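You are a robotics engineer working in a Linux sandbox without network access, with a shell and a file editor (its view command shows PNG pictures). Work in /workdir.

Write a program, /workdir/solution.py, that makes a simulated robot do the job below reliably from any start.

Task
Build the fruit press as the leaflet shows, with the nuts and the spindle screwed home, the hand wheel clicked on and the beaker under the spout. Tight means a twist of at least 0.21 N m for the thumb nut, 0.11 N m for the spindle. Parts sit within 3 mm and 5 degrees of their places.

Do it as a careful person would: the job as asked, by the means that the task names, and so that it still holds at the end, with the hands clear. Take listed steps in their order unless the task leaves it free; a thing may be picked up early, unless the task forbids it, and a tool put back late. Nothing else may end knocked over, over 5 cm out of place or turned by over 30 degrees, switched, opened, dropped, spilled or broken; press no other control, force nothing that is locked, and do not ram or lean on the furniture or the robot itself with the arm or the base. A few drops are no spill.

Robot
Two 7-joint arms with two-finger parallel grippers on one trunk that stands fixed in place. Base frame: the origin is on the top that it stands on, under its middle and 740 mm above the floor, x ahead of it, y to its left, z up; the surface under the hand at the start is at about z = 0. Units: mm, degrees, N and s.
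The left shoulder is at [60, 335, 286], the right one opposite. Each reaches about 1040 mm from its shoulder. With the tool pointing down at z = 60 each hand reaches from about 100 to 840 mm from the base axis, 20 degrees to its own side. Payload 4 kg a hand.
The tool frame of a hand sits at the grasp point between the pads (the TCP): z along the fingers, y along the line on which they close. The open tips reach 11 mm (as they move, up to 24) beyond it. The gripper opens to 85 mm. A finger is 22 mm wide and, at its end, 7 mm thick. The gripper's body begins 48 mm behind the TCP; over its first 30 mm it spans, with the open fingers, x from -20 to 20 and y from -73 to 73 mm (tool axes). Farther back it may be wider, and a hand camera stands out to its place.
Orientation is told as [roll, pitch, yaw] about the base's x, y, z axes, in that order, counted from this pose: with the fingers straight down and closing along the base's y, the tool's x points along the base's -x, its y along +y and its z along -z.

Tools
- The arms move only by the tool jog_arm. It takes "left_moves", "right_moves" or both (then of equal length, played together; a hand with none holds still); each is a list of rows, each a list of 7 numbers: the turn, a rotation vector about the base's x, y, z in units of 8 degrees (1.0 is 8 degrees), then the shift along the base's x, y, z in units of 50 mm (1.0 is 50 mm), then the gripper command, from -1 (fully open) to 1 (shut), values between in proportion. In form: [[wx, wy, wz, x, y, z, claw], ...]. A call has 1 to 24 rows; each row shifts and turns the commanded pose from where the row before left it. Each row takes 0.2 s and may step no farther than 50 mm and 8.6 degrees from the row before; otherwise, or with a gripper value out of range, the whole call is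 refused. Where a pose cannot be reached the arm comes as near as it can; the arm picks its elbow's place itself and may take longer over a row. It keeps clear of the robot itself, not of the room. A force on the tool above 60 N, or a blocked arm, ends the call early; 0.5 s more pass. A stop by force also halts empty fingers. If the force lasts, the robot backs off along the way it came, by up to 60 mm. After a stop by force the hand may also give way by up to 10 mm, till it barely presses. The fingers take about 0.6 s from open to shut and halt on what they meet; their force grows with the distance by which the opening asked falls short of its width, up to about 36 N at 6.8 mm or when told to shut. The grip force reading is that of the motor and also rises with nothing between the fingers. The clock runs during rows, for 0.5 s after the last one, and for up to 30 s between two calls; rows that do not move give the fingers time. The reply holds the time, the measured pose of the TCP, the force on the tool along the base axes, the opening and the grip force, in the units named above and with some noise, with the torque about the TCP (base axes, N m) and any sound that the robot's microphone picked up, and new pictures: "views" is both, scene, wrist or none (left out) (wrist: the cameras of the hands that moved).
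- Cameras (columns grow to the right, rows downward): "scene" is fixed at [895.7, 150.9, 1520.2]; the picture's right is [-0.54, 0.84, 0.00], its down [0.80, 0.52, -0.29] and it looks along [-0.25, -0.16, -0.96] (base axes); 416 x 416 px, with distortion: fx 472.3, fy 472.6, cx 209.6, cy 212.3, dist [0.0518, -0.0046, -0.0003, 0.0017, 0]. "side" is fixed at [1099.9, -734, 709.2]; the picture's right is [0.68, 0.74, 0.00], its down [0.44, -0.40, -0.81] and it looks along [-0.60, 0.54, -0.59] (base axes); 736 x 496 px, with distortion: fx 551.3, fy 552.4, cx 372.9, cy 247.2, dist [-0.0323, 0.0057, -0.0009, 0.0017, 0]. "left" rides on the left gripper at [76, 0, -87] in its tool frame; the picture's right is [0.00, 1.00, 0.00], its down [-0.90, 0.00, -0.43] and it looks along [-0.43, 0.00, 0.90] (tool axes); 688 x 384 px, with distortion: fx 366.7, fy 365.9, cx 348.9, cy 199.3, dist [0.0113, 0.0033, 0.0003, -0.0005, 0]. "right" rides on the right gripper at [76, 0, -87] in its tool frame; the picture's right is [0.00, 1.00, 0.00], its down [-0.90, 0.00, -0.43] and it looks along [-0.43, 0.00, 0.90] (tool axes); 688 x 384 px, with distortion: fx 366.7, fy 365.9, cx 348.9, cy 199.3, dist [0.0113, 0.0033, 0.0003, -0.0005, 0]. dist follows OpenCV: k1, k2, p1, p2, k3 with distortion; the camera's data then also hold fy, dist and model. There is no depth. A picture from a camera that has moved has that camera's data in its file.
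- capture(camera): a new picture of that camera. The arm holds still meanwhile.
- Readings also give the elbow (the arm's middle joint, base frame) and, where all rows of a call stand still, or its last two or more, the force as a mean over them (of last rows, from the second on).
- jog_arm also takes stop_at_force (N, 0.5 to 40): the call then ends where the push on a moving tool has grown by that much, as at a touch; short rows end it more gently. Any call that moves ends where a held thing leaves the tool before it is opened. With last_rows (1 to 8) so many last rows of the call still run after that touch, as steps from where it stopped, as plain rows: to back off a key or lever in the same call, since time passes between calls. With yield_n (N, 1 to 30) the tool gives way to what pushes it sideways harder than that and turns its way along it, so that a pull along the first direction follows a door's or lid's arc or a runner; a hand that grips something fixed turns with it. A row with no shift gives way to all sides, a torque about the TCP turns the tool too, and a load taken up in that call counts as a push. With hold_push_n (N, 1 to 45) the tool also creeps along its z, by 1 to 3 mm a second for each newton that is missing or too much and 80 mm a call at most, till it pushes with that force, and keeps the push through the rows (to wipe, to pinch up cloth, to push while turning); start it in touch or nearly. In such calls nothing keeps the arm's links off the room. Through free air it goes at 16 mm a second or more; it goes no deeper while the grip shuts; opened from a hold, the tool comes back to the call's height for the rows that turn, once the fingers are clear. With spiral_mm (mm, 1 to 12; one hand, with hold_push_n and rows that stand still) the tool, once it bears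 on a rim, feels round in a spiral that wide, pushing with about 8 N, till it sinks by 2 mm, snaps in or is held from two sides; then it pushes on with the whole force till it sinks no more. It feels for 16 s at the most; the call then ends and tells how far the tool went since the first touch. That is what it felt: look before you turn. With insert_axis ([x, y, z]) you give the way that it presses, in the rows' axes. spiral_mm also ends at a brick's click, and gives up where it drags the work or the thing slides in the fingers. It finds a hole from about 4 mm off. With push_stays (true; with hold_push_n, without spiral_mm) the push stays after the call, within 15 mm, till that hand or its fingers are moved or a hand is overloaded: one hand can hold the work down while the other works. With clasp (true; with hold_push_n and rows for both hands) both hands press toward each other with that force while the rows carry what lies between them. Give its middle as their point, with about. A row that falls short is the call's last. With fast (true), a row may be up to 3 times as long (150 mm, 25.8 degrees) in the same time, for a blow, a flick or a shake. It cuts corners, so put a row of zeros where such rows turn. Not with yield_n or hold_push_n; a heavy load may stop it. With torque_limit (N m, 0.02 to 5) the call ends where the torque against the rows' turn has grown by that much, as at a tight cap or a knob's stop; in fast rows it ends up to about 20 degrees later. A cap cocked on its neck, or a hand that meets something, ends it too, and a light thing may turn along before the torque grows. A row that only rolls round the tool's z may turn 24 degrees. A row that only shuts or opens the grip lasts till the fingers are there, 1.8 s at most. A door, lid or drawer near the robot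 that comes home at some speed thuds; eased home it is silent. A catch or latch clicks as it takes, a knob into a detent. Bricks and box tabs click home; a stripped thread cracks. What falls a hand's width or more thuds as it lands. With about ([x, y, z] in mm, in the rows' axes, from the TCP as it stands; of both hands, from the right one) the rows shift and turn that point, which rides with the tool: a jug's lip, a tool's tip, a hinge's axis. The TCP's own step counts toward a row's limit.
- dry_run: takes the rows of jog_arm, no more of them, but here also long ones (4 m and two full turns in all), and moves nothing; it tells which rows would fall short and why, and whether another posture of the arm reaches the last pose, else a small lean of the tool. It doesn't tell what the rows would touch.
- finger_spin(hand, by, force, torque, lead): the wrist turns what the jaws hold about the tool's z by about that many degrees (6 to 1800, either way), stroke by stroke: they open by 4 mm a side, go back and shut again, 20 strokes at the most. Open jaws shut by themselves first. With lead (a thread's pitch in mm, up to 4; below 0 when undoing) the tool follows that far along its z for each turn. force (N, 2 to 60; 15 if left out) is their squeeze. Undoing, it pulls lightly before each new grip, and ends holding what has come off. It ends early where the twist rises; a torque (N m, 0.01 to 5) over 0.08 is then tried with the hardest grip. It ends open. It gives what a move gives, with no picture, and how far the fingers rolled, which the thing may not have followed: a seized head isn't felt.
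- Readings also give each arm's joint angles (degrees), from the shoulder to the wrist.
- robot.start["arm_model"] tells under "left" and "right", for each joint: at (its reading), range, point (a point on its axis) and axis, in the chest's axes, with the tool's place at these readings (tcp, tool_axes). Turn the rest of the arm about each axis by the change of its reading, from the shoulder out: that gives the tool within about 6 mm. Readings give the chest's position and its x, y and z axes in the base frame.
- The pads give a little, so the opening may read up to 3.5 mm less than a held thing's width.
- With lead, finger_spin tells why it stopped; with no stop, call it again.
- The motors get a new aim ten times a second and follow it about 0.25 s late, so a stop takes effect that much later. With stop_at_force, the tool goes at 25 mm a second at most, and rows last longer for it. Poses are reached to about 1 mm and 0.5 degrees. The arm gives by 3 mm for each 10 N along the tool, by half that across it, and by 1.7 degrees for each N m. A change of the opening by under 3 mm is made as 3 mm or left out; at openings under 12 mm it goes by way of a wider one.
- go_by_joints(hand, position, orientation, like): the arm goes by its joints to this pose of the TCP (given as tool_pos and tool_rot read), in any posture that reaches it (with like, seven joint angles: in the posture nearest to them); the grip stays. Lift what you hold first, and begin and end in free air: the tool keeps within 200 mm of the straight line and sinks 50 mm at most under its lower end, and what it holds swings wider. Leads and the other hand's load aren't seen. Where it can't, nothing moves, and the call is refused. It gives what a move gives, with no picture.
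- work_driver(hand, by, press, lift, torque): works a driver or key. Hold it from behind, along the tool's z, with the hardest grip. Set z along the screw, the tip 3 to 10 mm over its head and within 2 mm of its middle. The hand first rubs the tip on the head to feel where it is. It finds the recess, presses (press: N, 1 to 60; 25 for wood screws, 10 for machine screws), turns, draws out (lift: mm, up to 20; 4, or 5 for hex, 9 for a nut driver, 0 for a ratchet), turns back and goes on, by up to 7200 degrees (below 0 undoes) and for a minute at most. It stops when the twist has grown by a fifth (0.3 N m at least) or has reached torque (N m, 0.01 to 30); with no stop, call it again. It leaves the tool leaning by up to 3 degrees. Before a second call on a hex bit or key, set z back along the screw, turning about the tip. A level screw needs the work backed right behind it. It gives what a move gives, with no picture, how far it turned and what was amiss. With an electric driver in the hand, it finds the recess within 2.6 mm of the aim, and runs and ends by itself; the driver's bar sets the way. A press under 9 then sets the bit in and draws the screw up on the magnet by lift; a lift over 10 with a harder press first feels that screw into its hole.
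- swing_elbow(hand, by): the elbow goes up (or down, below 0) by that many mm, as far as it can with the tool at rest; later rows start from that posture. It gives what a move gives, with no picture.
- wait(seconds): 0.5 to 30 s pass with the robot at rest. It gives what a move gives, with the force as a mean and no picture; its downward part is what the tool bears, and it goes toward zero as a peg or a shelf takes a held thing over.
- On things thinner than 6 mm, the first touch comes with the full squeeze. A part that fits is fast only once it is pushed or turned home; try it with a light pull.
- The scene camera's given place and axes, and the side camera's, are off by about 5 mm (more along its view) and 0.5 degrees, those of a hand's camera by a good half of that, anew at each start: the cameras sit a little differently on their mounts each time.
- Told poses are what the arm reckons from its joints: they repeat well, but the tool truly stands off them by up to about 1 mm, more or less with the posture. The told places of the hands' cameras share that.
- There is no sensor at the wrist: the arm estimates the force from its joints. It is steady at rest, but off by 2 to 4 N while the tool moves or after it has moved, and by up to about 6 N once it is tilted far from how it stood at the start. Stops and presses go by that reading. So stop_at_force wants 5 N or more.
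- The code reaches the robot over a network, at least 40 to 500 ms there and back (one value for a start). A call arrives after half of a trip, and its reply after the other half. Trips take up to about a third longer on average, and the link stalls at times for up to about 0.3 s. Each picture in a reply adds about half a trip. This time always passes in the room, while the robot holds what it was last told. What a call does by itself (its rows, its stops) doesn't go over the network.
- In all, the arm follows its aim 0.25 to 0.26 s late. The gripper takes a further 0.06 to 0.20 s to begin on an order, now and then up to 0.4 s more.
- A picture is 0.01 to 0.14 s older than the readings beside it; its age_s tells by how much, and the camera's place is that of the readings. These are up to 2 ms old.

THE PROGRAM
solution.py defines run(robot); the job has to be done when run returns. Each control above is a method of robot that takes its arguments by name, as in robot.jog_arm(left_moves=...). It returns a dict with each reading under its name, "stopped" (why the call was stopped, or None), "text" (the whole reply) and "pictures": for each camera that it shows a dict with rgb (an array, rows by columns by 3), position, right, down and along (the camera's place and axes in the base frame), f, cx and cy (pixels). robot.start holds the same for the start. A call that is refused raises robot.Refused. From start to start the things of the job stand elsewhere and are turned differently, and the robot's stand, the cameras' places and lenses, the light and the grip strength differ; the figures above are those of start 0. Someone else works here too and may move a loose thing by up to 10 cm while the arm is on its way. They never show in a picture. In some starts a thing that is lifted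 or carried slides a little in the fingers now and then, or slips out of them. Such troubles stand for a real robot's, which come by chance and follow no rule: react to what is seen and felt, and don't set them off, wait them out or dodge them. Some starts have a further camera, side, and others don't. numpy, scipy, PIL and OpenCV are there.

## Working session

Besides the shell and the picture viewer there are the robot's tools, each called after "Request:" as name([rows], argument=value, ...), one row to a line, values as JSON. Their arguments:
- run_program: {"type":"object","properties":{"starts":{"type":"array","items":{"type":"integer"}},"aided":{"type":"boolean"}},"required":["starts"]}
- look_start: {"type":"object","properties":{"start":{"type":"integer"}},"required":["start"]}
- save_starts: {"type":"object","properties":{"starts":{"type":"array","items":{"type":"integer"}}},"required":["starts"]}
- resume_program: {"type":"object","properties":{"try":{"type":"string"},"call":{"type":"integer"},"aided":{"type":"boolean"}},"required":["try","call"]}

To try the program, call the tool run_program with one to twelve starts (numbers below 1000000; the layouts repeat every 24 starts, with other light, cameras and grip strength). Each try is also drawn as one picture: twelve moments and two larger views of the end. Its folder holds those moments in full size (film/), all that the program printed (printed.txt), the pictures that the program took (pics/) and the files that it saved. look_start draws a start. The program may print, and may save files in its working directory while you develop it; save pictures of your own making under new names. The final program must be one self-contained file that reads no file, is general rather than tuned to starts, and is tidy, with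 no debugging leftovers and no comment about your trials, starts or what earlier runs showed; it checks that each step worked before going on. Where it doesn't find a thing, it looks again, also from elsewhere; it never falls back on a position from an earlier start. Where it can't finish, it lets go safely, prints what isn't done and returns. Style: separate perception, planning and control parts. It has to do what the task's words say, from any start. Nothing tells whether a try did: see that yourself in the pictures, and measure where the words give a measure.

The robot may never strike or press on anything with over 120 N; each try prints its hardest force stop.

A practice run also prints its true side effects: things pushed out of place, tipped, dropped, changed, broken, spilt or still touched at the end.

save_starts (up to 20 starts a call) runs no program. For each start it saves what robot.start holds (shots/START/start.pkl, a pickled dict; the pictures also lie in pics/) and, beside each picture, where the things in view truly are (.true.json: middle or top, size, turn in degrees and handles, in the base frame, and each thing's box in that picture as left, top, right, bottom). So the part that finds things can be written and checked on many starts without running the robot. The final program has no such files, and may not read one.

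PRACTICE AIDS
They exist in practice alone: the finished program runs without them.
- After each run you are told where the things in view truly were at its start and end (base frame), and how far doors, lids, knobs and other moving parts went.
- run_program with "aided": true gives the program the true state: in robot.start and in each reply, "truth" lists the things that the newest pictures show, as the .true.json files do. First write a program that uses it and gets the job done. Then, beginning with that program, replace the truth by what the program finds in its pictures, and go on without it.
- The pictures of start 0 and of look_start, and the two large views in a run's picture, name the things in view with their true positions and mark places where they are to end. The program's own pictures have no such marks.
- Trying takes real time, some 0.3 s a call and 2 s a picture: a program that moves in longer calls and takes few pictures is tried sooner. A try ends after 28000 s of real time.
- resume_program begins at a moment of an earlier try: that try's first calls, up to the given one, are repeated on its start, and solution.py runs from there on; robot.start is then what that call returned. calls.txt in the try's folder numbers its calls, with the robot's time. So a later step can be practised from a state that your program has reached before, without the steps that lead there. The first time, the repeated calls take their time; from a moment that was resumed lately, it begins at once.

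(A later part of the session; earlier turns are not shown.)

```bash
cd /workdir; mkdir -p tmp; cat > tools_a.py <<'E'
import pickle, json, numpy as np, cv2, glob
from PIL import Image
for grp in range(3):
    ims=[]
    for s in range(grp*8,grp*8+8):
        st=pickle.load(open(f'shots/{s}/start.pkl','rb'))
        im=st['pictures']['scene']['rgb'].copy()
        cv2.putText(im,str(s),(5,25),0,0.8,(255,0,0),2)
        ims.append(im)
    Image.fromarray(np.vstack([np.hstack(ims[:4]),np.hstack(ims[4:])])).save(f'tmp/scenes{grp}.png')
for s in range(24):
    st=pickle.load(open(f'shots/{s}/start.pkl','rb'))
    th={}
    for f in glob.glob(f'shots/{s}/pics/*.true.json'):
        for t in json.load(open(f))['things']:
            th[(t['name'],tuple(t['centre']))]=t
    print('---',s,list(st['pictures']),st['left_tool_pos'],st['right_tool_pos'],st['chest position'], st['pictures']['scene']['position'], st['pictures']['scene']['rgb'].shape, st['pictures']['left']['f'])
    ns=0
    for k,t in sorted(th.items()):
        if t['name']=='stave':
            ns+=1
            if ns>1: continue
        print('   ',t['name'],t['centre'],t['size'],t['yaw'],t['foot_top_z'],{a:b for a,b in t.items() if a not in('name','centre','size','yaw','foot_top_z','box','tilt')})
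    print('    staves',ns)
E
python3 tools_a.py
```

```text
--- 0 ['scene', 'right', 'left', 'side'] [442.6, 122.6, 280.6] [480.6, -253.6, 297.7] [0.1, 0.0, 285.7] [ 895.7  150.9 1520.2] (416, 416, 3) 366.7
    black hoop [226.0, 31.0, 8.0] [122.0, 164.0, 16.0] 137.0 [0.0, 16.0] {}
    brass hoop [510.0, -269.0, 8.0] [116.0, 158.0, 16.0] 140.0 [0.0, 16.0] {}
    cross beam [270.0, 264.0, 10.0] [234.0, 32.0, 20.0] 137.0 [0.0, 20.0] {}
    fruit press base [402.0, -80.0, 123.0] [240.0, 217.0, 245.0] 133.0 [0.0, 245.0] {}
    juice beaker [462.0, 70.0, 24.0] [47.0, 45.0, 48.0] 139.0 [0.0, 48.0] {}
    plunger [577.0, -403.0, 51.0] [83.0, 83.0, 102.0] 159.0 [0.0, 102.0] {}
    stave [623.0, -192.0, 57.0] [32.0, 16.0, 102.0] -40.0 [6.0, 108.0] {}
    thumb nut [305.0, 128.0, 12.0] [30.0, 30.0, 24.0] 123.0 [0.0, 24.0] {}
    thumb nut [384.0, 133.0, 12.0] [30.0, 30.0, 24.0] 119.0 [0.0, 24.0] {}
    staves 8
--- 1 ['scene', 'right', 'left', 'side'] [412.8, 475.2, 381.4] [498.8, -335.3, 244.6] [0.1, 0.1, 285.8] [ 662.8  251.1 1204.9] (416, 416, 3) 366.7
    black hoop [419.0, 460.0, 8.0] [122.0, 164.0, 16.0] 85.0 [0.0, 16.0] {}
    brass hoop [510.0, 30.0, 8.0] [116.0, 158.0, 16.0] 88.0 [0.0, 16.0] {}
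    cross beam [710.0, 575.0, 10.0] [234.0, 32.0, 20.0] 90.0 [0.0, 20.0] {}
    fruit press base [552.0, 243.0, 123.0] [240.0, 217.0, 245.0] 94.0 [0.0, 245.0] {}
    juice beaker [739.0, 316.0, 24.0] [47.0, 45.0, 48.0] 56.0 [0.0, 48.0] {}
    plunger [508.0, -103.0, 51.0] [83.0, 83.0, 102.0] 64.0 [0.0, 102.0] {}
    stave [661.0, 52.0, 57.0] [32.0, 16.0, 102.0] -81.0 [6.0, 108.0] {}
    thumb nut [599.0, 479.0, 12.0] [30.0, 30.0, 24.0] 98.0 [0.0, 24.0] {}
    thumb nut [645.0, 422.0, 12.0] [30.0, 30.0, 24.0] 81.0 [0.0, 24.0] {}
    staves 8
--- 2 ['scene', 'right', 'left', 'side'] [395.1, 487.1, 371.0] [375.7, 8.4, 294.6] [-0.1, 0.1, 285.9] [ 815.2  299.2 1205.9] (416, 416, 3) 366.7
    black hoop [476.0, 478.0, 8.0] [122.0, 164.0, 16.0] 89.0 [0.0, 16.0] {}
    brass hoop [525.0, 14.0, 8.0] [116.0, 158.0, 16.0] 90.0 [0.0, 16.0] {}
    cross beam [732.0, 587.0, 10.0] [234.0, 32.0, 20.0] 94.0 [0.0, 20.0] {}
    fruit press base [521.0, 249.0, 123.0] [240.0, 217.0, 245.0] 103.0 [0.0, 245.0] {}
    juice beaker [707.0, 245.0, 24.0] [47.0, 45.0, 48.0] 61.0 [0.0, 48.0] {}
    plunger [538.0, -151.0, 51.0] [83.0, 83.0, 102.0] 106.0 [0.0, 102.0] {}
    stave [676.0, -127.0, 57.0] [32.0, 16.0, 102.0] -100.0 [6.0, 108.0] {}
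    thumb nut [670.0, 512.0, 12.0] [30.0, 30.0, 24.0] 80.0 [0.0, 24.0] {}
    thumb nut [699.0, 408.0, 12.0] [30.0, 30.0, 24.0] 110.0 [0.0, 24.0] {}
    staves 8
--- 3 ['scene', 'right', 'left', 'side'] [378.5, 486.4, 364.8] [509.9, -483.9, 313.2] [0.0, 0.2, 285.7] [ 818.1  436.5 1179.4] (416, 416, 3) 366.7
    black hoop [495.0, 447.0, 8.0] [122.0, 164.0, 16.0] 89.0 [0.0, 16.0] {}
    brass hoop [481.0, 41.0, 8.0] [116.0, 158.0, 16.0] 90.0 [0.0, 16.0] {}
    cross beam [749.0, 542.0, 10.0] [234.0, 32.0, 20.0] 87.0 [0.0, 20.0] {}
    fruit press base [586.0, 242.0, 123.0] [240.0, 217.0, 245.0] 91.0 [0.0, 245.0] {}
    juice beaker [737.0, 355.0, 24.0] [47.0, 45.0, 48.0] 88.0 [0.0, 48.0] {}
    plunger [429.0, -110.0, 51.0] [83.0, 83.0, 102.0] 103.0 [0.0, 102.0] {}
    stave [670.0, -99.0, 57.0] [32.0, 16.0, 102.0] -95.0 [6.0, 108.0] {}
    thumb nut [630.0, 485.0, 12.0] [30.0, 30.0, 24.0] 93.0 [0.0, 24.0] {}
    thumb nut [674.0, 433.0, 12.0] [30.0, 30.0, 24.0] 106.0 [0.0, 24.0] {}
    staves 8
--- 4 ['scene', 'right', 'left', 'side'] [434.5, 452.6, 291.2] [372.9, 49.9, 256.2] [-0.1, 0.1, 285.7] [ 809.8  441.5 1191.9] (416, 416, 3) 366.7
    black hoop [508.0, 490.0, 8.0] [122.0, 164.0, 16.0] 91.0 [0.0, 16.0] {}
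    brass hoop [471.0, 9.0, 8.0] [116.0, 158.0, 16.0] 90.0 [0.0, 16.0] {}
    cross beam [724.0, 581.0, 10.0] [234.0, 32.0, 20.0] 92.0 [0.0, 20.0] {}
    fruit press base [566.0, 271.0, 123.0] [240.0, 217.0, 245.0] 89.0 [0.0, 245.0] {}
    juice beaker [741.0, 321.0, 24.0] [47.0, 45.0, 48.0] 64.0 [0.0, 48.0] {}
    plunger [446.0, -135.0, 51.0] [83.0, 83.0, 102.0] 64.0 [0.0, 102.0] {}
    stave [660.0, 25.0, 57.0] [32.0, 16.0, 102.0] -83.0 [6.0, 108.0] {}
    thumb nut [647.0, 467.0, 12.0] [30.0, 30.0, 24.0] 77.0 [0.0, 24.0] {}
    thumb nut [736.0, 422.0, 12.0] [30.0, 30.0, 24.0] 112.0 [0.0, 24.0] {}
    staves 8
--- 5 ['scene', 'right', 'left', 'side'] [395.0, 486.6, 372.9] [398.3, -419.4, 355.5] [-0.1, -0.1, 285.9] [ 914.7  231.7 1245. ] (416, 416, 3) 366.7
    black hoop [503.0, 470.0, 8.0] [122.0, 164.0, 16.0] 85.0 [0.0, 16.0] {}
    brass hoop [503.0, 36.0, 8.0] [116.0, 158.0, 16.0] 80.0 [0.0, 16.0] {}
    cross beam [726.0, 595.0, 10.0] [234.0, 32.0, 20.0] 81.0 [0.0, 20.0] {}
    fruit press base [507.0, 258.0, 123.0] [240.0, 217.0, 245.0] 90.0 [0.0, 245.0] {}
    juice beaker [747.0, 279.0, 24.0] [47.0, 45.0, 48.0] 96.0 [0.0, 48.0] {}
    plunger [502.0, -119.0, 51.0] [83.0, 83.0, 102.0] 61.0 [0.0, 102.0] {}
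    stave [668.0, -23.0, 57.0] [32.0, 16.0, 102.0] -97.0 [6.0, 108.0] {}
    thumb nut [653.0, 331.0, 12.0] [30.0, 30.0, 24.0] 72.0 [0.0, 24.0] {}
    thumb nut [657.0, 428.0, 12.0] [30.0, 30.0, 24.0] 128.0 [0.0, 24.0] {}
    staves 8
--- 6 ['scene', 'right', 'left', 'side'] [367.9, 474.0, 382.5] [499.3, -336.0, 244.5] [0.2, 0.0, 285.8] [ 925.4  264.7 1164.7] (416, 416, 3) 366.7
    black hoop [471.0, 509.0, 8.0] [122.0, 164.0, 16.0] 84.0 [0.0, 16.0] {}
    brass hoop [440.0, 37.0, 8.0] [116.0, 158.0, 16.0] 102.0 [0.0, 16.0] {}
    cross beam [717.0, 603.0, 10.0] [234.0, 32.0, 20.0] 85.0 [0.0, 20.0] {}
    fruit press base [561.0, 263.0, 123.0] [240.0, 217.0, 245.0] 88.0 [0.0, 245.0] {}
    juice beaker [746.0, 222.0, 24.0] [47.0, 45.0, 48.0] 71.0 [0.0, 48.0] {}
    plunger [561.0, -113.0, 51.0] [83.0, 83.0, 102.0] 73.0 [0.0, 102.0] {}
    stave [647.0, -102.0, 57.0] [32.0, 16.0, 102.0] -95.0 [6.0, 108.0] {}
    thumb nut [592.0, 497.0, 12.0] [30.0, 30.0, 24.0] 99.0 [0.0, 24.0] {}
    thumb nut [721.0, 449.0, 12.0] [30.0, 30.0, 24.0] 66.0 [0.0, 24.0] {}
    staves 8
--- 7 ['scene', 'right', 'left', 'side'] [414.2, 472.1, 383.3] [515.8, -462.3, 297.7] [0.0, -0.0, 285.9] [ 768.1  333.3 1224.7] (416, 416, 3) 366.7
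    black hoop [442.0, 468.0, 8.0] [122.0, 164.0, 16.0] 88.0 [0.0, 16.0] {}
    brass hoop [473.0, 27.0, 8.0] [116.0, 158.0, 16.0] 90.0 [0.0, 16.0] {}
    cross beam [732.0, 547.0, 10.0] [234.0, 32.0, 20.0] 98.0 [0.0, 20.0] {}
    fruit press base [507.0, 251.0, 123.0] [240.0, 217.0, 245.0] 83.0 [0.0, 245.0] {}
    juice beaker [734.0, 342.0, 24.0] [47.0, 45.0, 48.0] 102.0 [0.0, 48.0] {}
    plunger [493.0, -140.0, 51.0] [83.0, 83.0, 102.0] 86.0 [0.0, 102.0] {}
    stave [677.0, 76.0, 57.0] [32.0, 16.0, 102.0] -86.0 [6.0, 108.0] {}
    thumb nut [664.0, 322.0, 12.0] [30.0, 30.0, 24.0] 97.0 [0.0, 24.0] {}
    thumb nut [667.0, 507.0, 12.0] [30.0, 30.0, 24.0] 93.0 [0.0, 24.0] {}
    staves 8
--- 8 ['scene', 'right', 'left', 'side'] [399.9, 525.5, 360.8] [375.2, 27.5, 256.3] [0.1, 0.0, 285.8] [ 682.   352.5 1187.8] (416, 416, 3) 366.7
    black hoop [493.0, 492.0, 8.0] [122.0, 164.0, 16.0] 94.0 [0.0, 16.0] {}
    brass hoop [497.0, 24.0, 8.0] [116.0, 158.0, 16.0] 97.0 [0.0, 16.0] {}
    cross beam [737.0, 528.0, 10.0] [234.0, 32.0, 20.0] 98.0 [0.0, 20.0] {}
    fruit press base [563.0, 274.0, 123.0] [240.0, 217.0, 245.0] 91.0 [0.0, 245.0] {}
    juice beaker [732.0, 290.0, 24.0] [47.0, 45.0, 48.0] 95.0 [0.0, 48.0] {}
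    plunger [515.0, -138.0, 51.0] [83.0, 83.0, 102.0] 112.0 [0.0, 102.0] {}
    stave [673.0, 48.0, 57.0] [32.0, 16.0, 102.0] -79.0 [6.0, 108.0] {}
    thumb nut [611.0, 438.0, 12.0] [30.0, 30.0, 24.0] 92.0 [0.0, 24.0] {}
    thumb nut [638.0, 494.0, 12.0] [30.0, 30.0, 24.0] 76.0 [0.0, 24.0] {}
    staves 8
--- 9 ['scene', 'right', 'left', 'side'] [440.7, 466.7, 351.6] [372.9, 48.2, 355.5] [-0.0, 0.1, 285.8] [ 829.2  551.5 1062.7] (416, 416, 3) 366.7
    black hoop [483.0, 489.0, 8.0] [122.0, 164.0, 16.0] 96.0 [0.0, 16.0] {}
    brass hoop [508.0, 11.0, 8.0] [116.0, 158.0, 16.0] 94.0 [0.0, 16.0] {}
    cross beam [723.0, 576.0, 10.0] [234.0, 32.0, 20.0] 91.0 [0.0, 20.0] {}
    fruit press base [560.0, 255.0, 123.0] [240.0, 217.0, 245.0] 100.0 [0.0, 245.0] {}
    juice beaker [734.0, 355.0, 24.0] [47.0, 45.0, 48.0] 100.0 [0.0, 48.0] {}
    plunger [595.0, -133.0, 51.0] [83.0, 83.0, 102.0] 107.0 [0.0, 102.0] {}
    stave [683.0, -122.0, 57.0] [32.0, 16.0, 102.0] -90.0 [6.0, 108.0] {}
    thumb nut [658.0, 440.0, 12.0] [30.0, 30.0, 24.0] 98.0 [0.0, 24.0] {}
    thumb nut [665.0, 512.0, 12.0] [30.0, 30.0, 24.0] 65.0 [0.0, 24.0] {}
    staves 8
--- 10 ['scene', 'right', 'left', 'side'] [473.8, 517.4, 336.2] [396.2, -426.1, 347.7] [-0.0, 0.2, 285.6] [ 944.9  400.6 1207. ] (416, 416, 3) 366.7
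    black hoop [455.0, 505.0, 8.0] [122.0, 164.0, 16.0] 109.0 [0.0, 16.0] {}
    brass hoop [511.0, 33.0, 8.0] [116.0, 158.0, 16.0] 91.0 [0.0, 16.0] {}
    cross beam [732.0, 587.0, 10.0] [234.0, 32.0, 20.0] 85.0 [0.0, 20.0] {}
    fruit press base [534.0, 249.0, 123.0] [240.0, 217.0, 245.0] 79.0 [0.0, 245.0] {}
    juice beaker [708.0, 246.0, 24.0] [47.0, 45.0, 48.0] 90.0 [0.0, 48.0] {}
    plunger [488.0, -103.0, 51.0] [83.0, 83.0, 102.0] 83.0 [0.0, 102.0] {}
    stave [662.0, 57.0, 57.0] [32.0, 16.0, 102.0] -81.0 [6.0, 108.0] {}
    thumb nut [648.0, 458.0, 12.0] [30.0, 30.0, 24.0] 63.0 [0.0, 24.0] {}
    thumb nut [722.0, 427.0, 12.0] [30.0, 30.0, 24.0] 79.0 [0.0, 24.0] {}
    staves 8
--- 11 ['scene', 'right', 'left', 'side'] [424.5, 461.7, 376.4] [373.1, 47.1, 287.0] [-0.0, 0.0, 285.8] [ 760.1  280.9 1183.9] (416, 416, 3) 366.7
    black hoop [411.0, 451.0, 8.0] [122.0, 164.0, 16.0] 86.0 [0.0, 16.0] {}
    brass hoop [495.0, 31.0, 8.0] [116.0, 158.0, 16.0] 85.0 [0.0, 16.0] {}
    cross beam [731.0, 544.0, 10.0] [234.0, 32.0, 20.0] 89.0 [0.0, 20.0] {}
    fruit press base [547.0, 244.0, 123.0] [240.0, 217.0, 245.0] 92.0 [0.0, 245.0] {}
    juice beaker [728.0, 229.0, 24.0] [47.0, 45.0, 48.0] 83.0 [0.0, 48.0] {}
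    plunger [550.0, -132.0, 51.0] [83.0, 83.0, 102.0] 98.0 [0.0, 102.0] {}
    stave [657.0, 23.0, 57.0] [32.0, 16.0, 102.0] -77.0 [6.0, 108.0] {}
    thumb nut [596.0, 438.0, 12.0] [30.0, 30.0, 24.0] 113.0 [0.0, 24.0] {}
    thumb nut [670.0, 414.0, 12.0] [30.0, 30.0, 24.0] 83.0 [0.0, 24.0] {}
    staves 8
--- 12 ['scene', 'right', 'left', 'side'] [398.5, 458.9, 380.6] [394.2, -433.4, 362.9] [0.1, -0.0, 285.6] [1065.4  311.1 1550.1] (416, 416, 3) 366.7
    black hoop [486.0, 477.0, 8.0] [122.0, 164.0, 16.0] 95.0 [0.0, 16.0] {}
    brass hoop [499.0, 33.0, 8.0] [116.0, 158.0, 16.0] 80.0 [0.0, 16.0] {}
    cross beam [733.0, 557.0, 10.0] [234.0, 32.0, 20.0] 91.0 [0.0, 20.0] {}
    fruit press base [545.0, 257.0, 123.0] [240.0, 217.0, 245.0] 91.0 [0.0, 245.0] {}
    juice beaker [737.0, 279.0, 24.0] [47.0, 45.0, 48.0] 115.0 [0.0, 48.0] {}
    plunger [558.0, -160.0, 51.0] [83.0, 83.0, 102.0] 58.0 [0.0, 102.0] {}
    stave [652.0, -123.0, 57.0] [32.0, 16.0, 102.0] -96.0 [6.0, 108.0] {}
    thumb nut [608.0, 517.0, 12.0] [30.0, 30.0, 24.0] 80.0 [0.0, 24.0] {}
    thumb nut [635.0, 411.0, 12.0] [30.0, 30.0, 24.0] 95.0 [0.0, 24.0] {}
    staves 8
--- 13 ['scene', 'right', 'left', 'side'] [412.9, 496.7, 293.3] [374.4, 35.6, 278.3] [-0.1, -0.1, 286.0] [ 885.1  262.6 1209.3] (416, 416, 3) 366.7
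    black hoop [470.0, 501.0, 8.0] [122.0, 164.0, 16.0] 83.0 [0.0, 16.0] {}
    brass hoop [481.0, 22.0, 8.0] [116.0, 158.0, 16.0] 86.0 [0.0, 16.0] {}
    cross beam [739.0, 587.0, 10.0] [234.0, 32.0, 20.0] 93.0 [0.0, 20.0] {}
    fruit press base [532.0, 249.0, 123.0] [240.0, 217.0, 245.0] 93.0 [0.0, 245.0] {}
    juice beaker [724.0, 294.0, 24.0] [47.0, 45.0, 48.0] 90.0 [0.0, 48.0] {}
    plunger [551.0, -115.0, 51.0] [83.0, 83.0, 102.0] 78.0 [0.0, 102.0] {}
    stave [645.0, 24.0, 57.0] [32.0, 16.0, 102.0] -78.0 [6.0, 108.0] {}
    thumb nut [628.0, 436.0, 12.0] [30.0, 30.0, 24.0] 67.0 [0.0, 24.0] {}
    thumb nut [658.0, 511.0, 12.0] [30.0, 30.0, 24.0] 120.0 [0.0, 24.0] {}
    staves 8
--- 14 ['scene', 'right', 'left', 'side'] [404.6, 479.1, 375.8] [373.2, 49.2, 351.5] [-0.2, -0.1, 285.9] [ 975.7  485.2 1093.6] (416, 416, 3) 366.7
    black hoop [495.0, 497.0, 8.0] [122.0, 164.0, 16.0] 102.0 [0.0, 16.0] {}
    brass hoop [514.0, 18.0, 8.0] [116.0, 158.0, 16.0] 80.0 [0.0, 16.0] {}
    cross beam [750.0, 524.0, 10.0] [234.0, 32.0, 20.0] 90.0 [0.0, 20.0] {}
    fruit press base [496.0, 249.0, 123.0] [240.0, 217.0, 245.0] 96.0 [0.0, 245.0] {}
    juice beaker [685.0, 233.0, 24.0] [47.0, 45.0, 48.0] 113.0 [0.0, 48.0] {}
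    plunger [518.0, -123.0, 51.0] [83.0, 83.0, 102.0] 65.0 [0.0, 102.0] {}
    stave [667.0, -146.0, 57.0] [32.0, 16.0, 102.0] -90.0 [6.0, 108.0] {}
    thumb nut [647.0, 454.0, 12.0] [30.0, 30.0, 24.0] 126.0 [0.0, 24.0] {}
    thumb nut [657.0, 366.0, 12.0] [30.0, 30.0, 24.0] 82.0 [0.0, 24.0] {}
    staves 8
--- 15 ['scene', 'right', 'left', 'side'] [371.9, 510.0, 326.0] [515.0, -468.0, 256.8] [0.1, 0.0, 285.8] [ 964.7 -289.5 1499.9] (416, 416, 3) 366.7
    black hoop [467.0, 499.0, 8.0] [122.0, 164.0, 16.0] 87.0 [0.0, 16.0] {}
    brass hoop [514.0, 39.0, 8.0] [116.0, 158.0, 16.0] 98.0 [0.0, 16.0] {}
    cross beam [729.0, 522.0, 10.0] [234.0, 32.0, 20.0] 98.0 [0.0, 20.0] {}
    fruit press base [564.0, 253.0, 123.0] [240.0, 217.0, 245.0] 90.0 [0.0, 245.0] {}
    juice beaker [737.0, 353.0, 24.0] [47.0, 45.0, 48.0] 72.0 [0.0, 48.0] {}
    plunger [489.0, -113.0, 51.0] [83.0, 83.0, 102.0] 87.0 [0.0, 102.0] {}
    stave [667.0, 71.0, 57.0] [32.0, 16.0, 102.0] -85.0 [6.0, 108.0] {}
    thumb nut [611.0, 481.0, 12.0] [30.0, 30.0, 24.0] 113.0 [0.0, 24.0] {}
    thumb nut [628.0, 421.0, 12.0] [30.0, 30.0, 24.0] 118.0 [0.0, 24.0] {}
    staves 8
--- 16 ['scene', 'right', 'left', 'side'] [452.7, 406.4, 347.6] [390.9, -442.5, 330.5] [-0.0, 0.0, 285.8] [1015.   321.6 1537.1] (416, 416, 3) 366.7
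    black hoop [475.0, 499.0, 8.0] [122.0, 164.0, 16.0] 84.0 [0.0, 16.0] {}
    brass hoop [512.0, 33.0, 8.0] [116.0, 158.0, 16.0] 100.0 [0.0, 16.0] {}
    cross beam [749.0, 511.0, 10.0] [234.0, 32.0, 20.0] 84.0 [0.0, 20.0] {}
    fruit press base [561.0, 258.0, 123.0] [240.0, 217.0, 245.0] 100.0 [0.0, 245.0] {}
    juice beaker [738.0, 306.0, 24.0] [47.0, 45.0, 48.0] 114.0 [0.0, 48.0] {}
    plunger [554.0, -153.0, 51.0] [83.0, 83.0, 102.0] 99.0 [0.0, 102.0] {}
    stave [642.0, -111.0, 57.0] [32.0, 16.0, 102.0] -101.0 [6.0, 108.0] {}
    thumb nut [604.0, 451.0, 12.0] [30.0, 30.0, 24.0] 55.0 [0.0, 24.0] {}
    thumb nut [669.0, 491.0, 12.0] [30.0, 30.0, 24.0] 83.0 [0.0, 24.0] {}
    staves 8
--- 17 ['scene', 'right', 'left', 'side'] [399.2, 431.0, 306.6] [374.6, 28.1, 349.5] [0.0, -0.1, 286.1] [ 781.2  233.7 1141.2] (416, 416, 3) 366.7
    black hoop [437.0, 500.0, 8.0] [122.0, 164.0, 16.0] 96.0 [0.0, 16.0] {}
    brass hoop [514.0, 35.0, 8.0] [116.0, 158.0, 16.0] 96.0 [0.0, 16.0] {}
    cross beam [726.0, 555.0, 10.0] [234.0, 32.0, 20.0] 81.0 [0.0, 20.0] {}
    fruit press base [555.0, 248.0, 123.0] [240.0, 217.0, 245.0] 84.0 [0.0, 245.0] {}
    juice beaker [741.0, 236.0, 24.0] [47.0, 45.0, 48.0] 116.0 [0.0, 48.0] {}
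    plunger [551.0, -100.0, 51.0] [83.0, 83.0, 102.0] 75.0 [0.0, 102.0] {}
    stave [646.0, -3.0, 57.0] [32.0, 16.0, 102.0] -74.0 [6.0, 108.0] {}
    thumb nut [560.0, 521.0, 12.0] [30.0, 30.0, 24.0] 69.0 [0.0, 24.0] {}
    thumb nut [610.0, 466.0, 12.0] [30.0, 30.0, 24.0] 70.0 [0.0, 24.0] {}
    staves 8
--- 18 ['scene', 'right', 'left', 'side'] [346.2, 533.9, 386.2] [398.0, -419.9, 371.8] [0.0, -0.1, 285.8] [ 856.3  201.3 1262.8] (416, 416, 3) 366.7
    black hoop [492.0, 501.0, 8.0] [122.0, 164.0, 16.0] 78.0 [0.0, 16.0] {}
    brass hoop [523.0, 39.0, 8.0] [116.0, 158.0, 16.0] 89.0 [0.0, 16.0] {}
    cross beam [743.0, 541.0, 10.0] [234.0, 32.0, 20.0] 85.0 [0.0, 20.0] {}
    fruit press base [521.0, 264.0, 123.0] [240.0, 217.0, 245.0] 91.0 [0.0, 245.0] {}
    juice beaker [731.0, 243.0, 24.0] [47.0, 45.0, 48.0] 117.0 [0.0, 48.0] {}
    plunger [656.0, -114.0, 51.0] [83.0, 83.0, 102.0] 75.0 [0.0, 102.0] {}
    stave [682.0, -4.0, 57.0] [32.0, 16.0, 102.0] -98.0 [6.0, 108.0] {}
    thumb nut [628.0, 510.0, 12.0] [30.0, 30.0, 24.0] 104.0 [0.0, 24.0] {}
    thumb nut [679.0, 409.0, 12.0] [30.0, 30.0, 24.0] 82.0 [0.0, 24.0] {}
    staves 8
--- 19 ['scene', 'right', 'left', 'side'] [401.4, 522.0, 364.2] [392.2, -438.7, 367.5] [0.0, 0.1, 285.9] [ 893.   368.7 1235.1] (416, 416, 3) 366.7
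    black hoop [493.0, 487.0, 8.0] [122.0, 164.0, 16.0] 94.0 [0.0, 16.0] {}
    brass hoop [480.0, 25.0, 8.0] [116.0, 158.0, 16.0] 105.0 [0.0, 16.0] {}
    cross beam [736.0, 588.0, 10.0] [234.0, 32.0, 20.0] 79.0 [0.0, 20.0] {}
    fruit press base [561.0, 251.0, 123.0] [240.0, 217.0, 245.0] 83.0 [0.0, 245.0] {}
    juice beaker [731.0, 268.0, 24.0] [47.0, 45.0, 48.0] 80.0 [0.0, 48.0] {}
    plunger [497.0, -142.0, 51.0] [83.0, 83.0, 102.0] 68.0 [0.0, 102.0] {}
    stave [673.0, 22.0, 57.0] [32.0, 16.0, 102.0] -80.0 [6.0, 108.0] {}
    thumb nut [647.0, 417.0, 12.0] [30.0, 30.0, 24.0] 84.0 [0.0, 24.0] {}
    thumb nut [734.0, 421.0, 12.0] [30.0, 30.0, 24.0] 109.0 [0.0, 24.0] {}
    staves 8
--- 20 ['scene', 'right', 'left', 'side'] [414.7, 512.7, 361.4] [393.9, -432.6, 358.6] [0.1, -0.1, 285.9] [ 594.1  -44.9 1285.9] (416, 416, 3) 366.7
    black hoop [466.0, 451.0, 8.0] [122.0, 164.0, 16.0] 97.0 [0.0, 16.0] {}
    brass hoop [560.0, 19.0, 8.0] [116.0, 158.0, 16.0] 91.0 [0.0, 16.0] {}
    cross beam [747.0, 582.0, 10.0] [234.0, 32.0, 20.0] 90.0 [0.0, 20.0] {}
    fruit press base [557.0, 230.0, 123.0] [240.0, 217.0, 245.0] 90.0 [0.0, 245.0] {}
    juice beaker [726.0, 317.0, 24.0] [47.0, 45.0, 48.0] 111.0 [0.0, 48.0] {}
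    plunger [580.0, -137.0, 51.0] [83.0, 83.0, 102.0] 103.0 [0.0, 102.0] {}
    stave [678.0, -90.0, 57.0] [32.0, 16.0, 102.0] -91.0 [6.0, 108.0] {}
    thumb nut [600.0, 450.0, 12.0] [30.0, 30.0, 24.0] 124.0 [0.0, 24.0] {}
    thumb nut [667.0, 420.0, 12.0] [30.0, 30.0, 24.0] 65.0 [0.0, 24.0] {}
    staves 8
--- 21 ['scene', 'right', 'left', 'side'] [374.3, 454.1, 329.4] [499.1, -335.2, 244.2] [-0.1, 0.0, 285.9] [ 914.4   62.1 1511.5] (416, 416, 3) 366.7
    black hoop [453.0, 497.0, 8.0] [122.0, 164.0, 16.0] 98.0 [0.0, 16.0] {}
    brass hoop [504.0, 26.0, 8.0] [116.0, 158.0, 16.0] 84.0 [0.0, 16.0] {}
    cross beam [716.0, 513.0, 10.0] [234.0, 32.0, 20.0] 85.0 [0.0, 20.0] {}
    fruit press base [532.0, 257.0, 123.0] [240.0, 217.0, 245.0] 100.0 [0.0, 245.0] {}
    juice beaker [731.0, 307.0, 24.0] [47.0, 45.0, 48.0] 91.0 [0.0, 48.0] {}
    plunger [404.0, -104.0, 51.0] [83.0, 83.0, 102.0] 98.0 [0.0, 102.0] {}
    stave [641.0, -151.0, 57.0] [32.0, 16.0, 102.0] -93.0 [6.0, 108.0] {}
    thumb nut [577.0, 556.0, 12.0] [30.0, 30.0, 24.0] 87.0 [0.0, 24.0] {}
    thumb nut [603.0, 472.0, 12.0] [30.0, 30.0, 24.0] 95.0 [0.0, 24.0] {}
    staves 8
--- 22 ['scene', 'right', 'left', 'side'] [432.1, 408.0, 350.2] [372.7, 46.0, 333.0] [-0.1, 0.1, 285.8] [1213.8  261.3 1472.1] (416, 416, 3) 366.7
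    black hoop [507.0, 485.0, 8.0] [122.0, 164.0, 16.0] 90.0 [0.0, 16.0] {}
    brass hoop [510.0, 17.0, 8.0] [116.0, 158.0, 16.0] 89.0 [0.0, 16.0] {}
    cross beam [750.0, 571.0, 10.0] [234.0, 32.0, 20.0] 97.0 [0.0, 20.0] {}
    fruit press base [564.0, 254.0, 123.0] [240.0, 217.0, 245.0] 95.0 [0.0, 245.0] {}
    juice beaker [755.0, 330.0, 24.0] [47.0, 45.0, 48.0] 81.0 [0.0, 48.0] {}
    plunger [475.0, -139.0, 51.0] [83.0, 83.0, 102.0] 91.0 [0.0, 102.0] {}
    stave [644.0, -130.0, 57.0] [32.0, 16.0, 102.0] -101.0 [6.0, 108.0] {}
    thumb nut [663.0, 514.0, 12.0] [30.0, 30.0, 24.0] 61.0 [0.0, 24.0] {}
    thumb nut [708.0, 418.0, 12.0] [30.0, 30.0, 24.0] 85.0 [0.0, 24.0] {}
    staves 8
--- 23 ['scene', 'right', 'left', 'side'] [420.3, 433.4, 376.3] [509.3, -484.9, 291.8] [-0.0, -0.0, 285.8] [ 802.3  126.6 1233. ] (416, 416, 3) 366.7
    black hoop [522.0, 471.0, 8.0] [122.0, 164.0, 16.0] 87.0 [0.0, 16.0] {}
    brass hoop [525.0, 30.0, 8.0] [116.0, 158.0, 16.0] 90.0 [0.0, 16.0] {}
    cross beam [728.0, 528.0, 10.0] [234.0, 32.0, 20.0] 80.0 [0.0, 20.0] {}
    fruit press base [575.0, 264.0, 123.0] [240.0, 217.0, 245.0] 87.0 [0.0, 245.0] {}
    juice beaker [739.0, 312.0, 24.0] [47.0, 45.0, 48.0] 79.0 [0.0, 48.0] {}
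    plunger [512.0, -129.0, 51.0] [83.0, 83.0, 102.0] 92.0 [0.0, 102.0] {}
    stave [642.0, -123.0, 57.0] [32.0, 16.0, 102.0] -99.0 [6.0, 108.0] {}
    thumb nut [639.0, 517.0, 12.0] [30.0, 30.0, 24.0] 101.0 [0.0, 24.0] {}
    thumb nut [643.0, 439.0, 12.0] [30.0, 30.0, 24.0] 81.0 [0.0, 24.0] {}
    staves 8
```

View /workdir/tmp/scenes0.png

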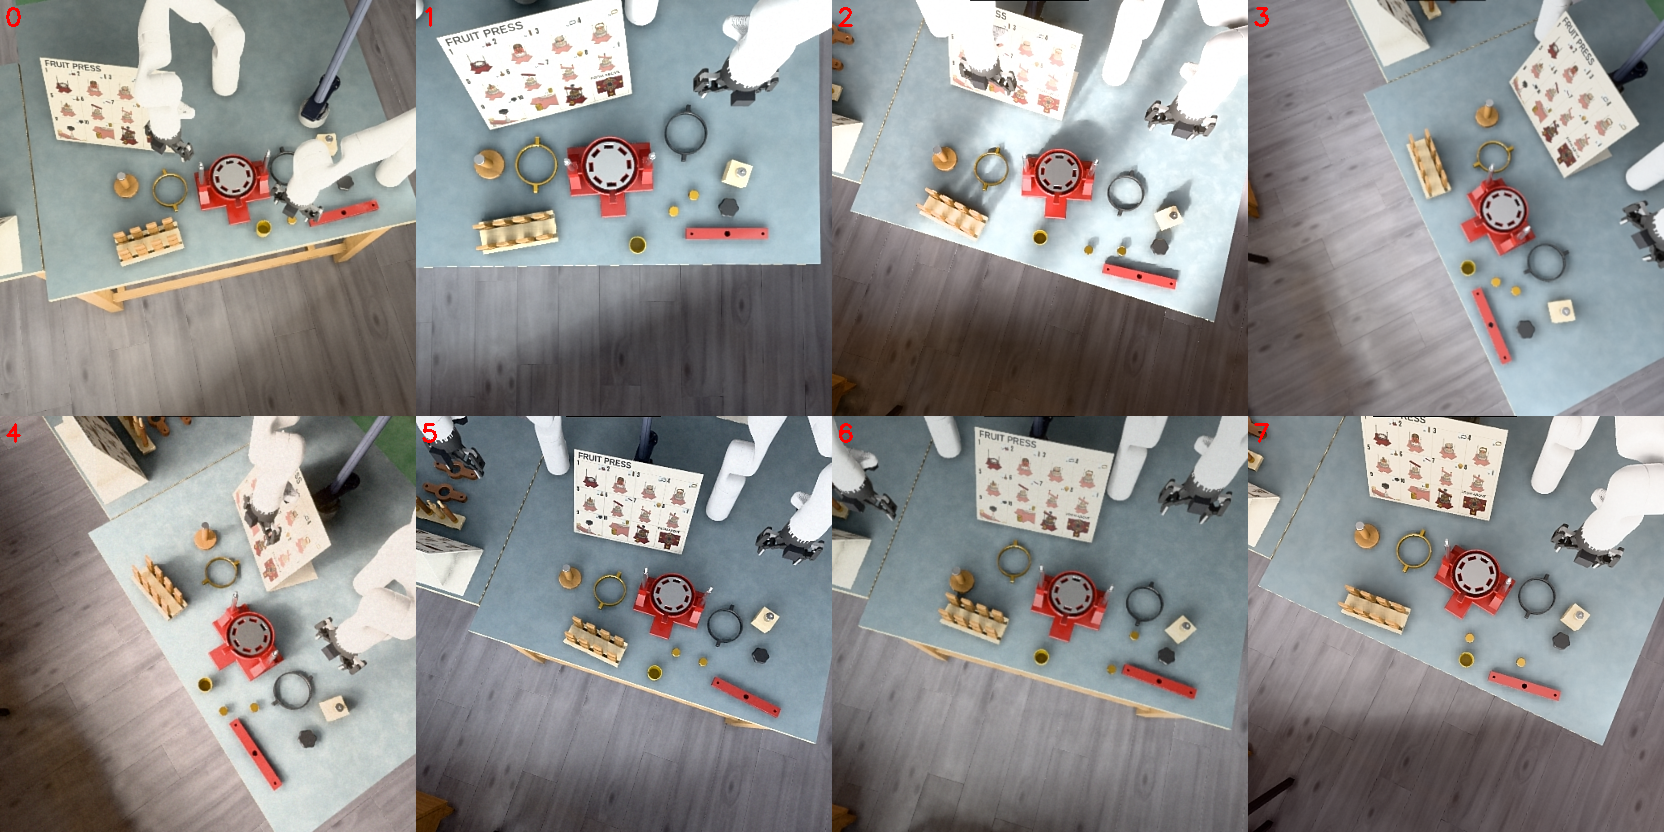

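View /workdir/tmp/scenes1.png

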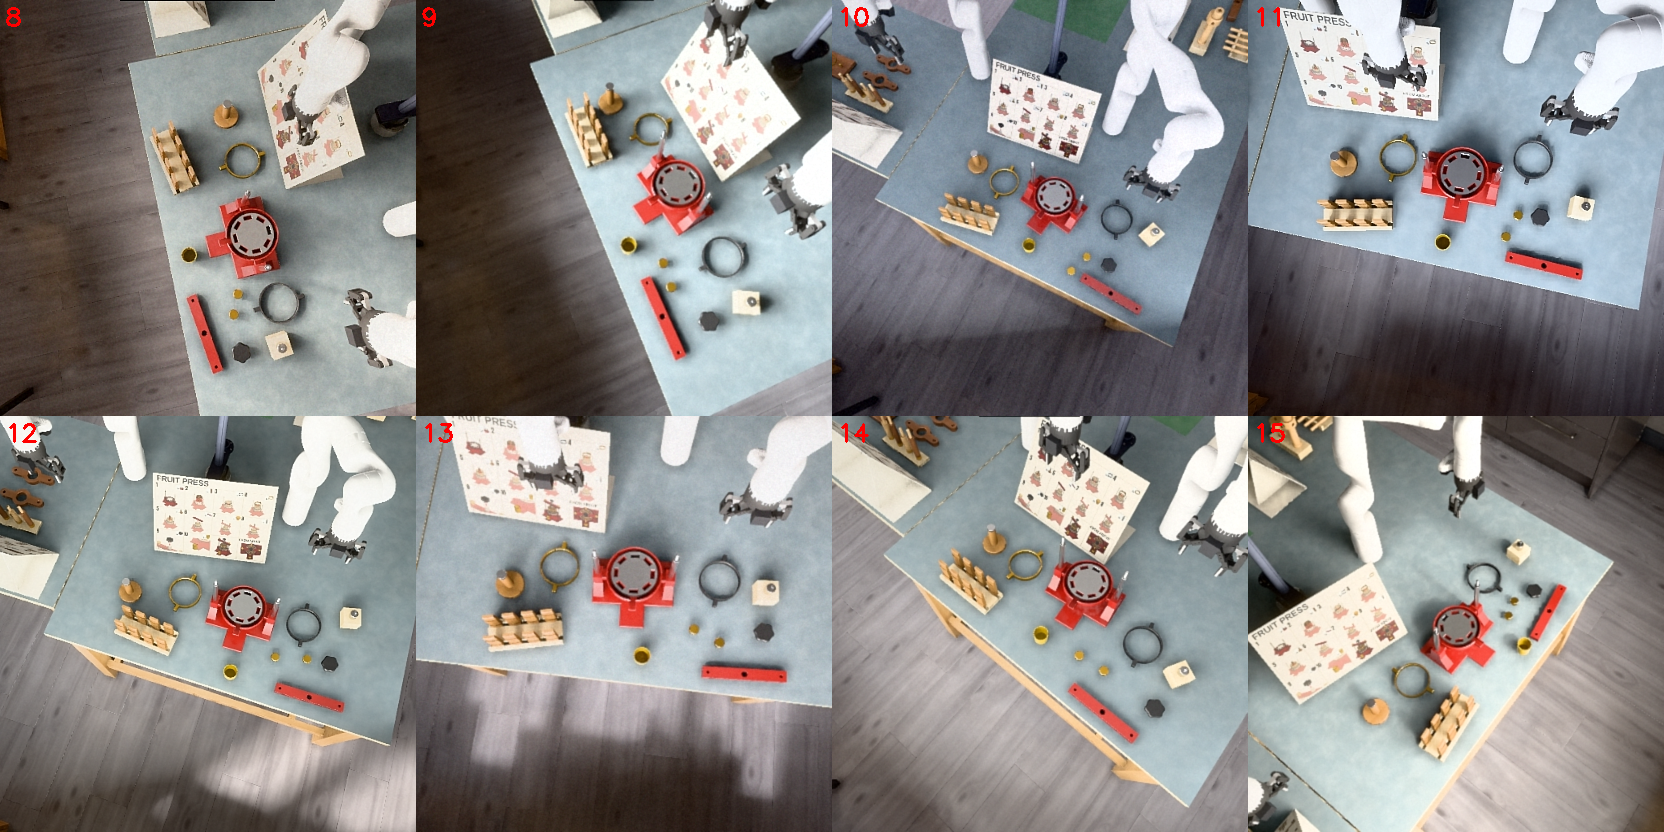

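View /workdir/tmp/scenes2.png

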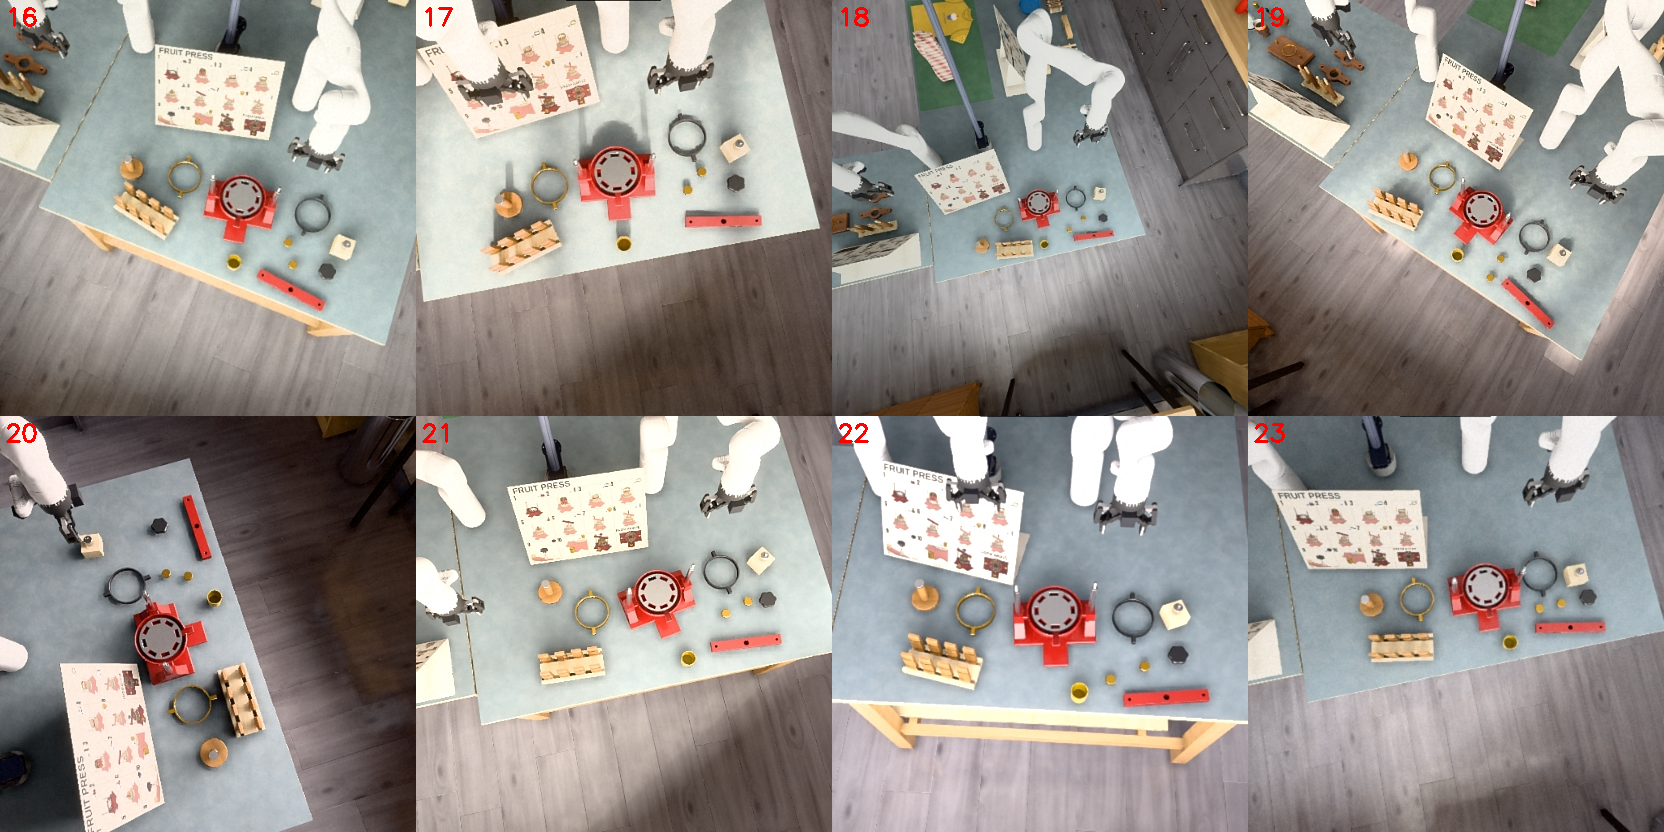

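```bash
cd /workdir; cat > tools_b.py <<'E'
import pickle, json, numpy as np, cv2, glob
from PIL import Image
ims=[]
for s in range(24):
    st=pickle.load(open(f'shots/{s}/start.pkl','rb'))
    p=st['pictures']['side']
    print(s,p['position'],p['f'],p['rgb'].shape, st['pictures']['scene']['f'])
    im=cv2.resize(p['rgb'],(368,248),interpolation=cv2.INTER_AREA)
    cv2.putText(im,str(s),(5,25),0,0.8,(255,0,0),2)
    ims.append(im)
Image.fromarray(np.vstack([np.hstack(ims[i*4:i*4+4]) for i in range(6)])).save('tmp/sides.png')
E
python3 tools_b.py
```

```text
0 [1099.9 -734.   709.2] 551.3 (496, 736, 3) 472.3
1 [1121.5 1434.1 1330.3] 649.2 (496, 736, 3) 413.9
2 [ 797.  -350.5 1012. ] 494.8 (496, 736, 3) 363.2
3 [ 848.8 -748.7  806.3] 593.3 (496, 736, 3) 354.5
4 [1368.8  804.1 1215.2] 649.2 (496, 736, 3) 355.7
5 [1095.4 -377.1 1032.1] 469.4 (496, 736, 3) 357.8
6 [1099.3  823.6  836.6] 490.9 (496, 736, 3) 356.5
7 [720.3 983.  779.1] 509.9 (496, 736, 3) 367.4
8 [ 745.1 -591.   776.8] 530.4 (496, 736, 3) 370.6
9 [1096.1 -353.1  758.8] 529.4 (496, 736, 3) 354.9
10 [ 894.8 -512.2 1027.3] 525.0 (496, 736, 3) 319.2
11 [1127.4 1207.8  968.5] 649.2 (496, 736, 3) 379.6
12 [1066.9 1113.1 1133.2] 539.3 (496, 736, 3) 448.1
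13 [1284.4  904.1 1246.3] 649.2 (496, 736, 3) 420.9
14 [ 791.5 -345.   963.8] 474.9 (496, 736, 3) 357.7
15 [1092.7  692.7  932.3] 501.1 (496, 736, 3) 479.4
16 [1055.8 -384.8 1041.7] 466.5 (496, 736, 3) 457.0
17 [750.8 987.3 792.8] 484.5 (496, 736, 3) 358.8
18 [1126.3  748.7  956.2] 423.2 (496, 736, 3) 211.2
19 [1051.1 -681.2  796.4] 504.3 (496, 736, 3) 305.1
20 [1133.8 -384.8 1065.8] 484.0 (496, 736, 3) 405.1
21 [ 976.2 -341.9  987. ] 551.5 (496, 736, 3) 449.9
22 [ 874.1 -874.6 1008. ] 649.2 (496, 736, 3) 544.8
23 [ 813.4 -627.   951. ] 470.1 (496, 736, 3) 356.5
```

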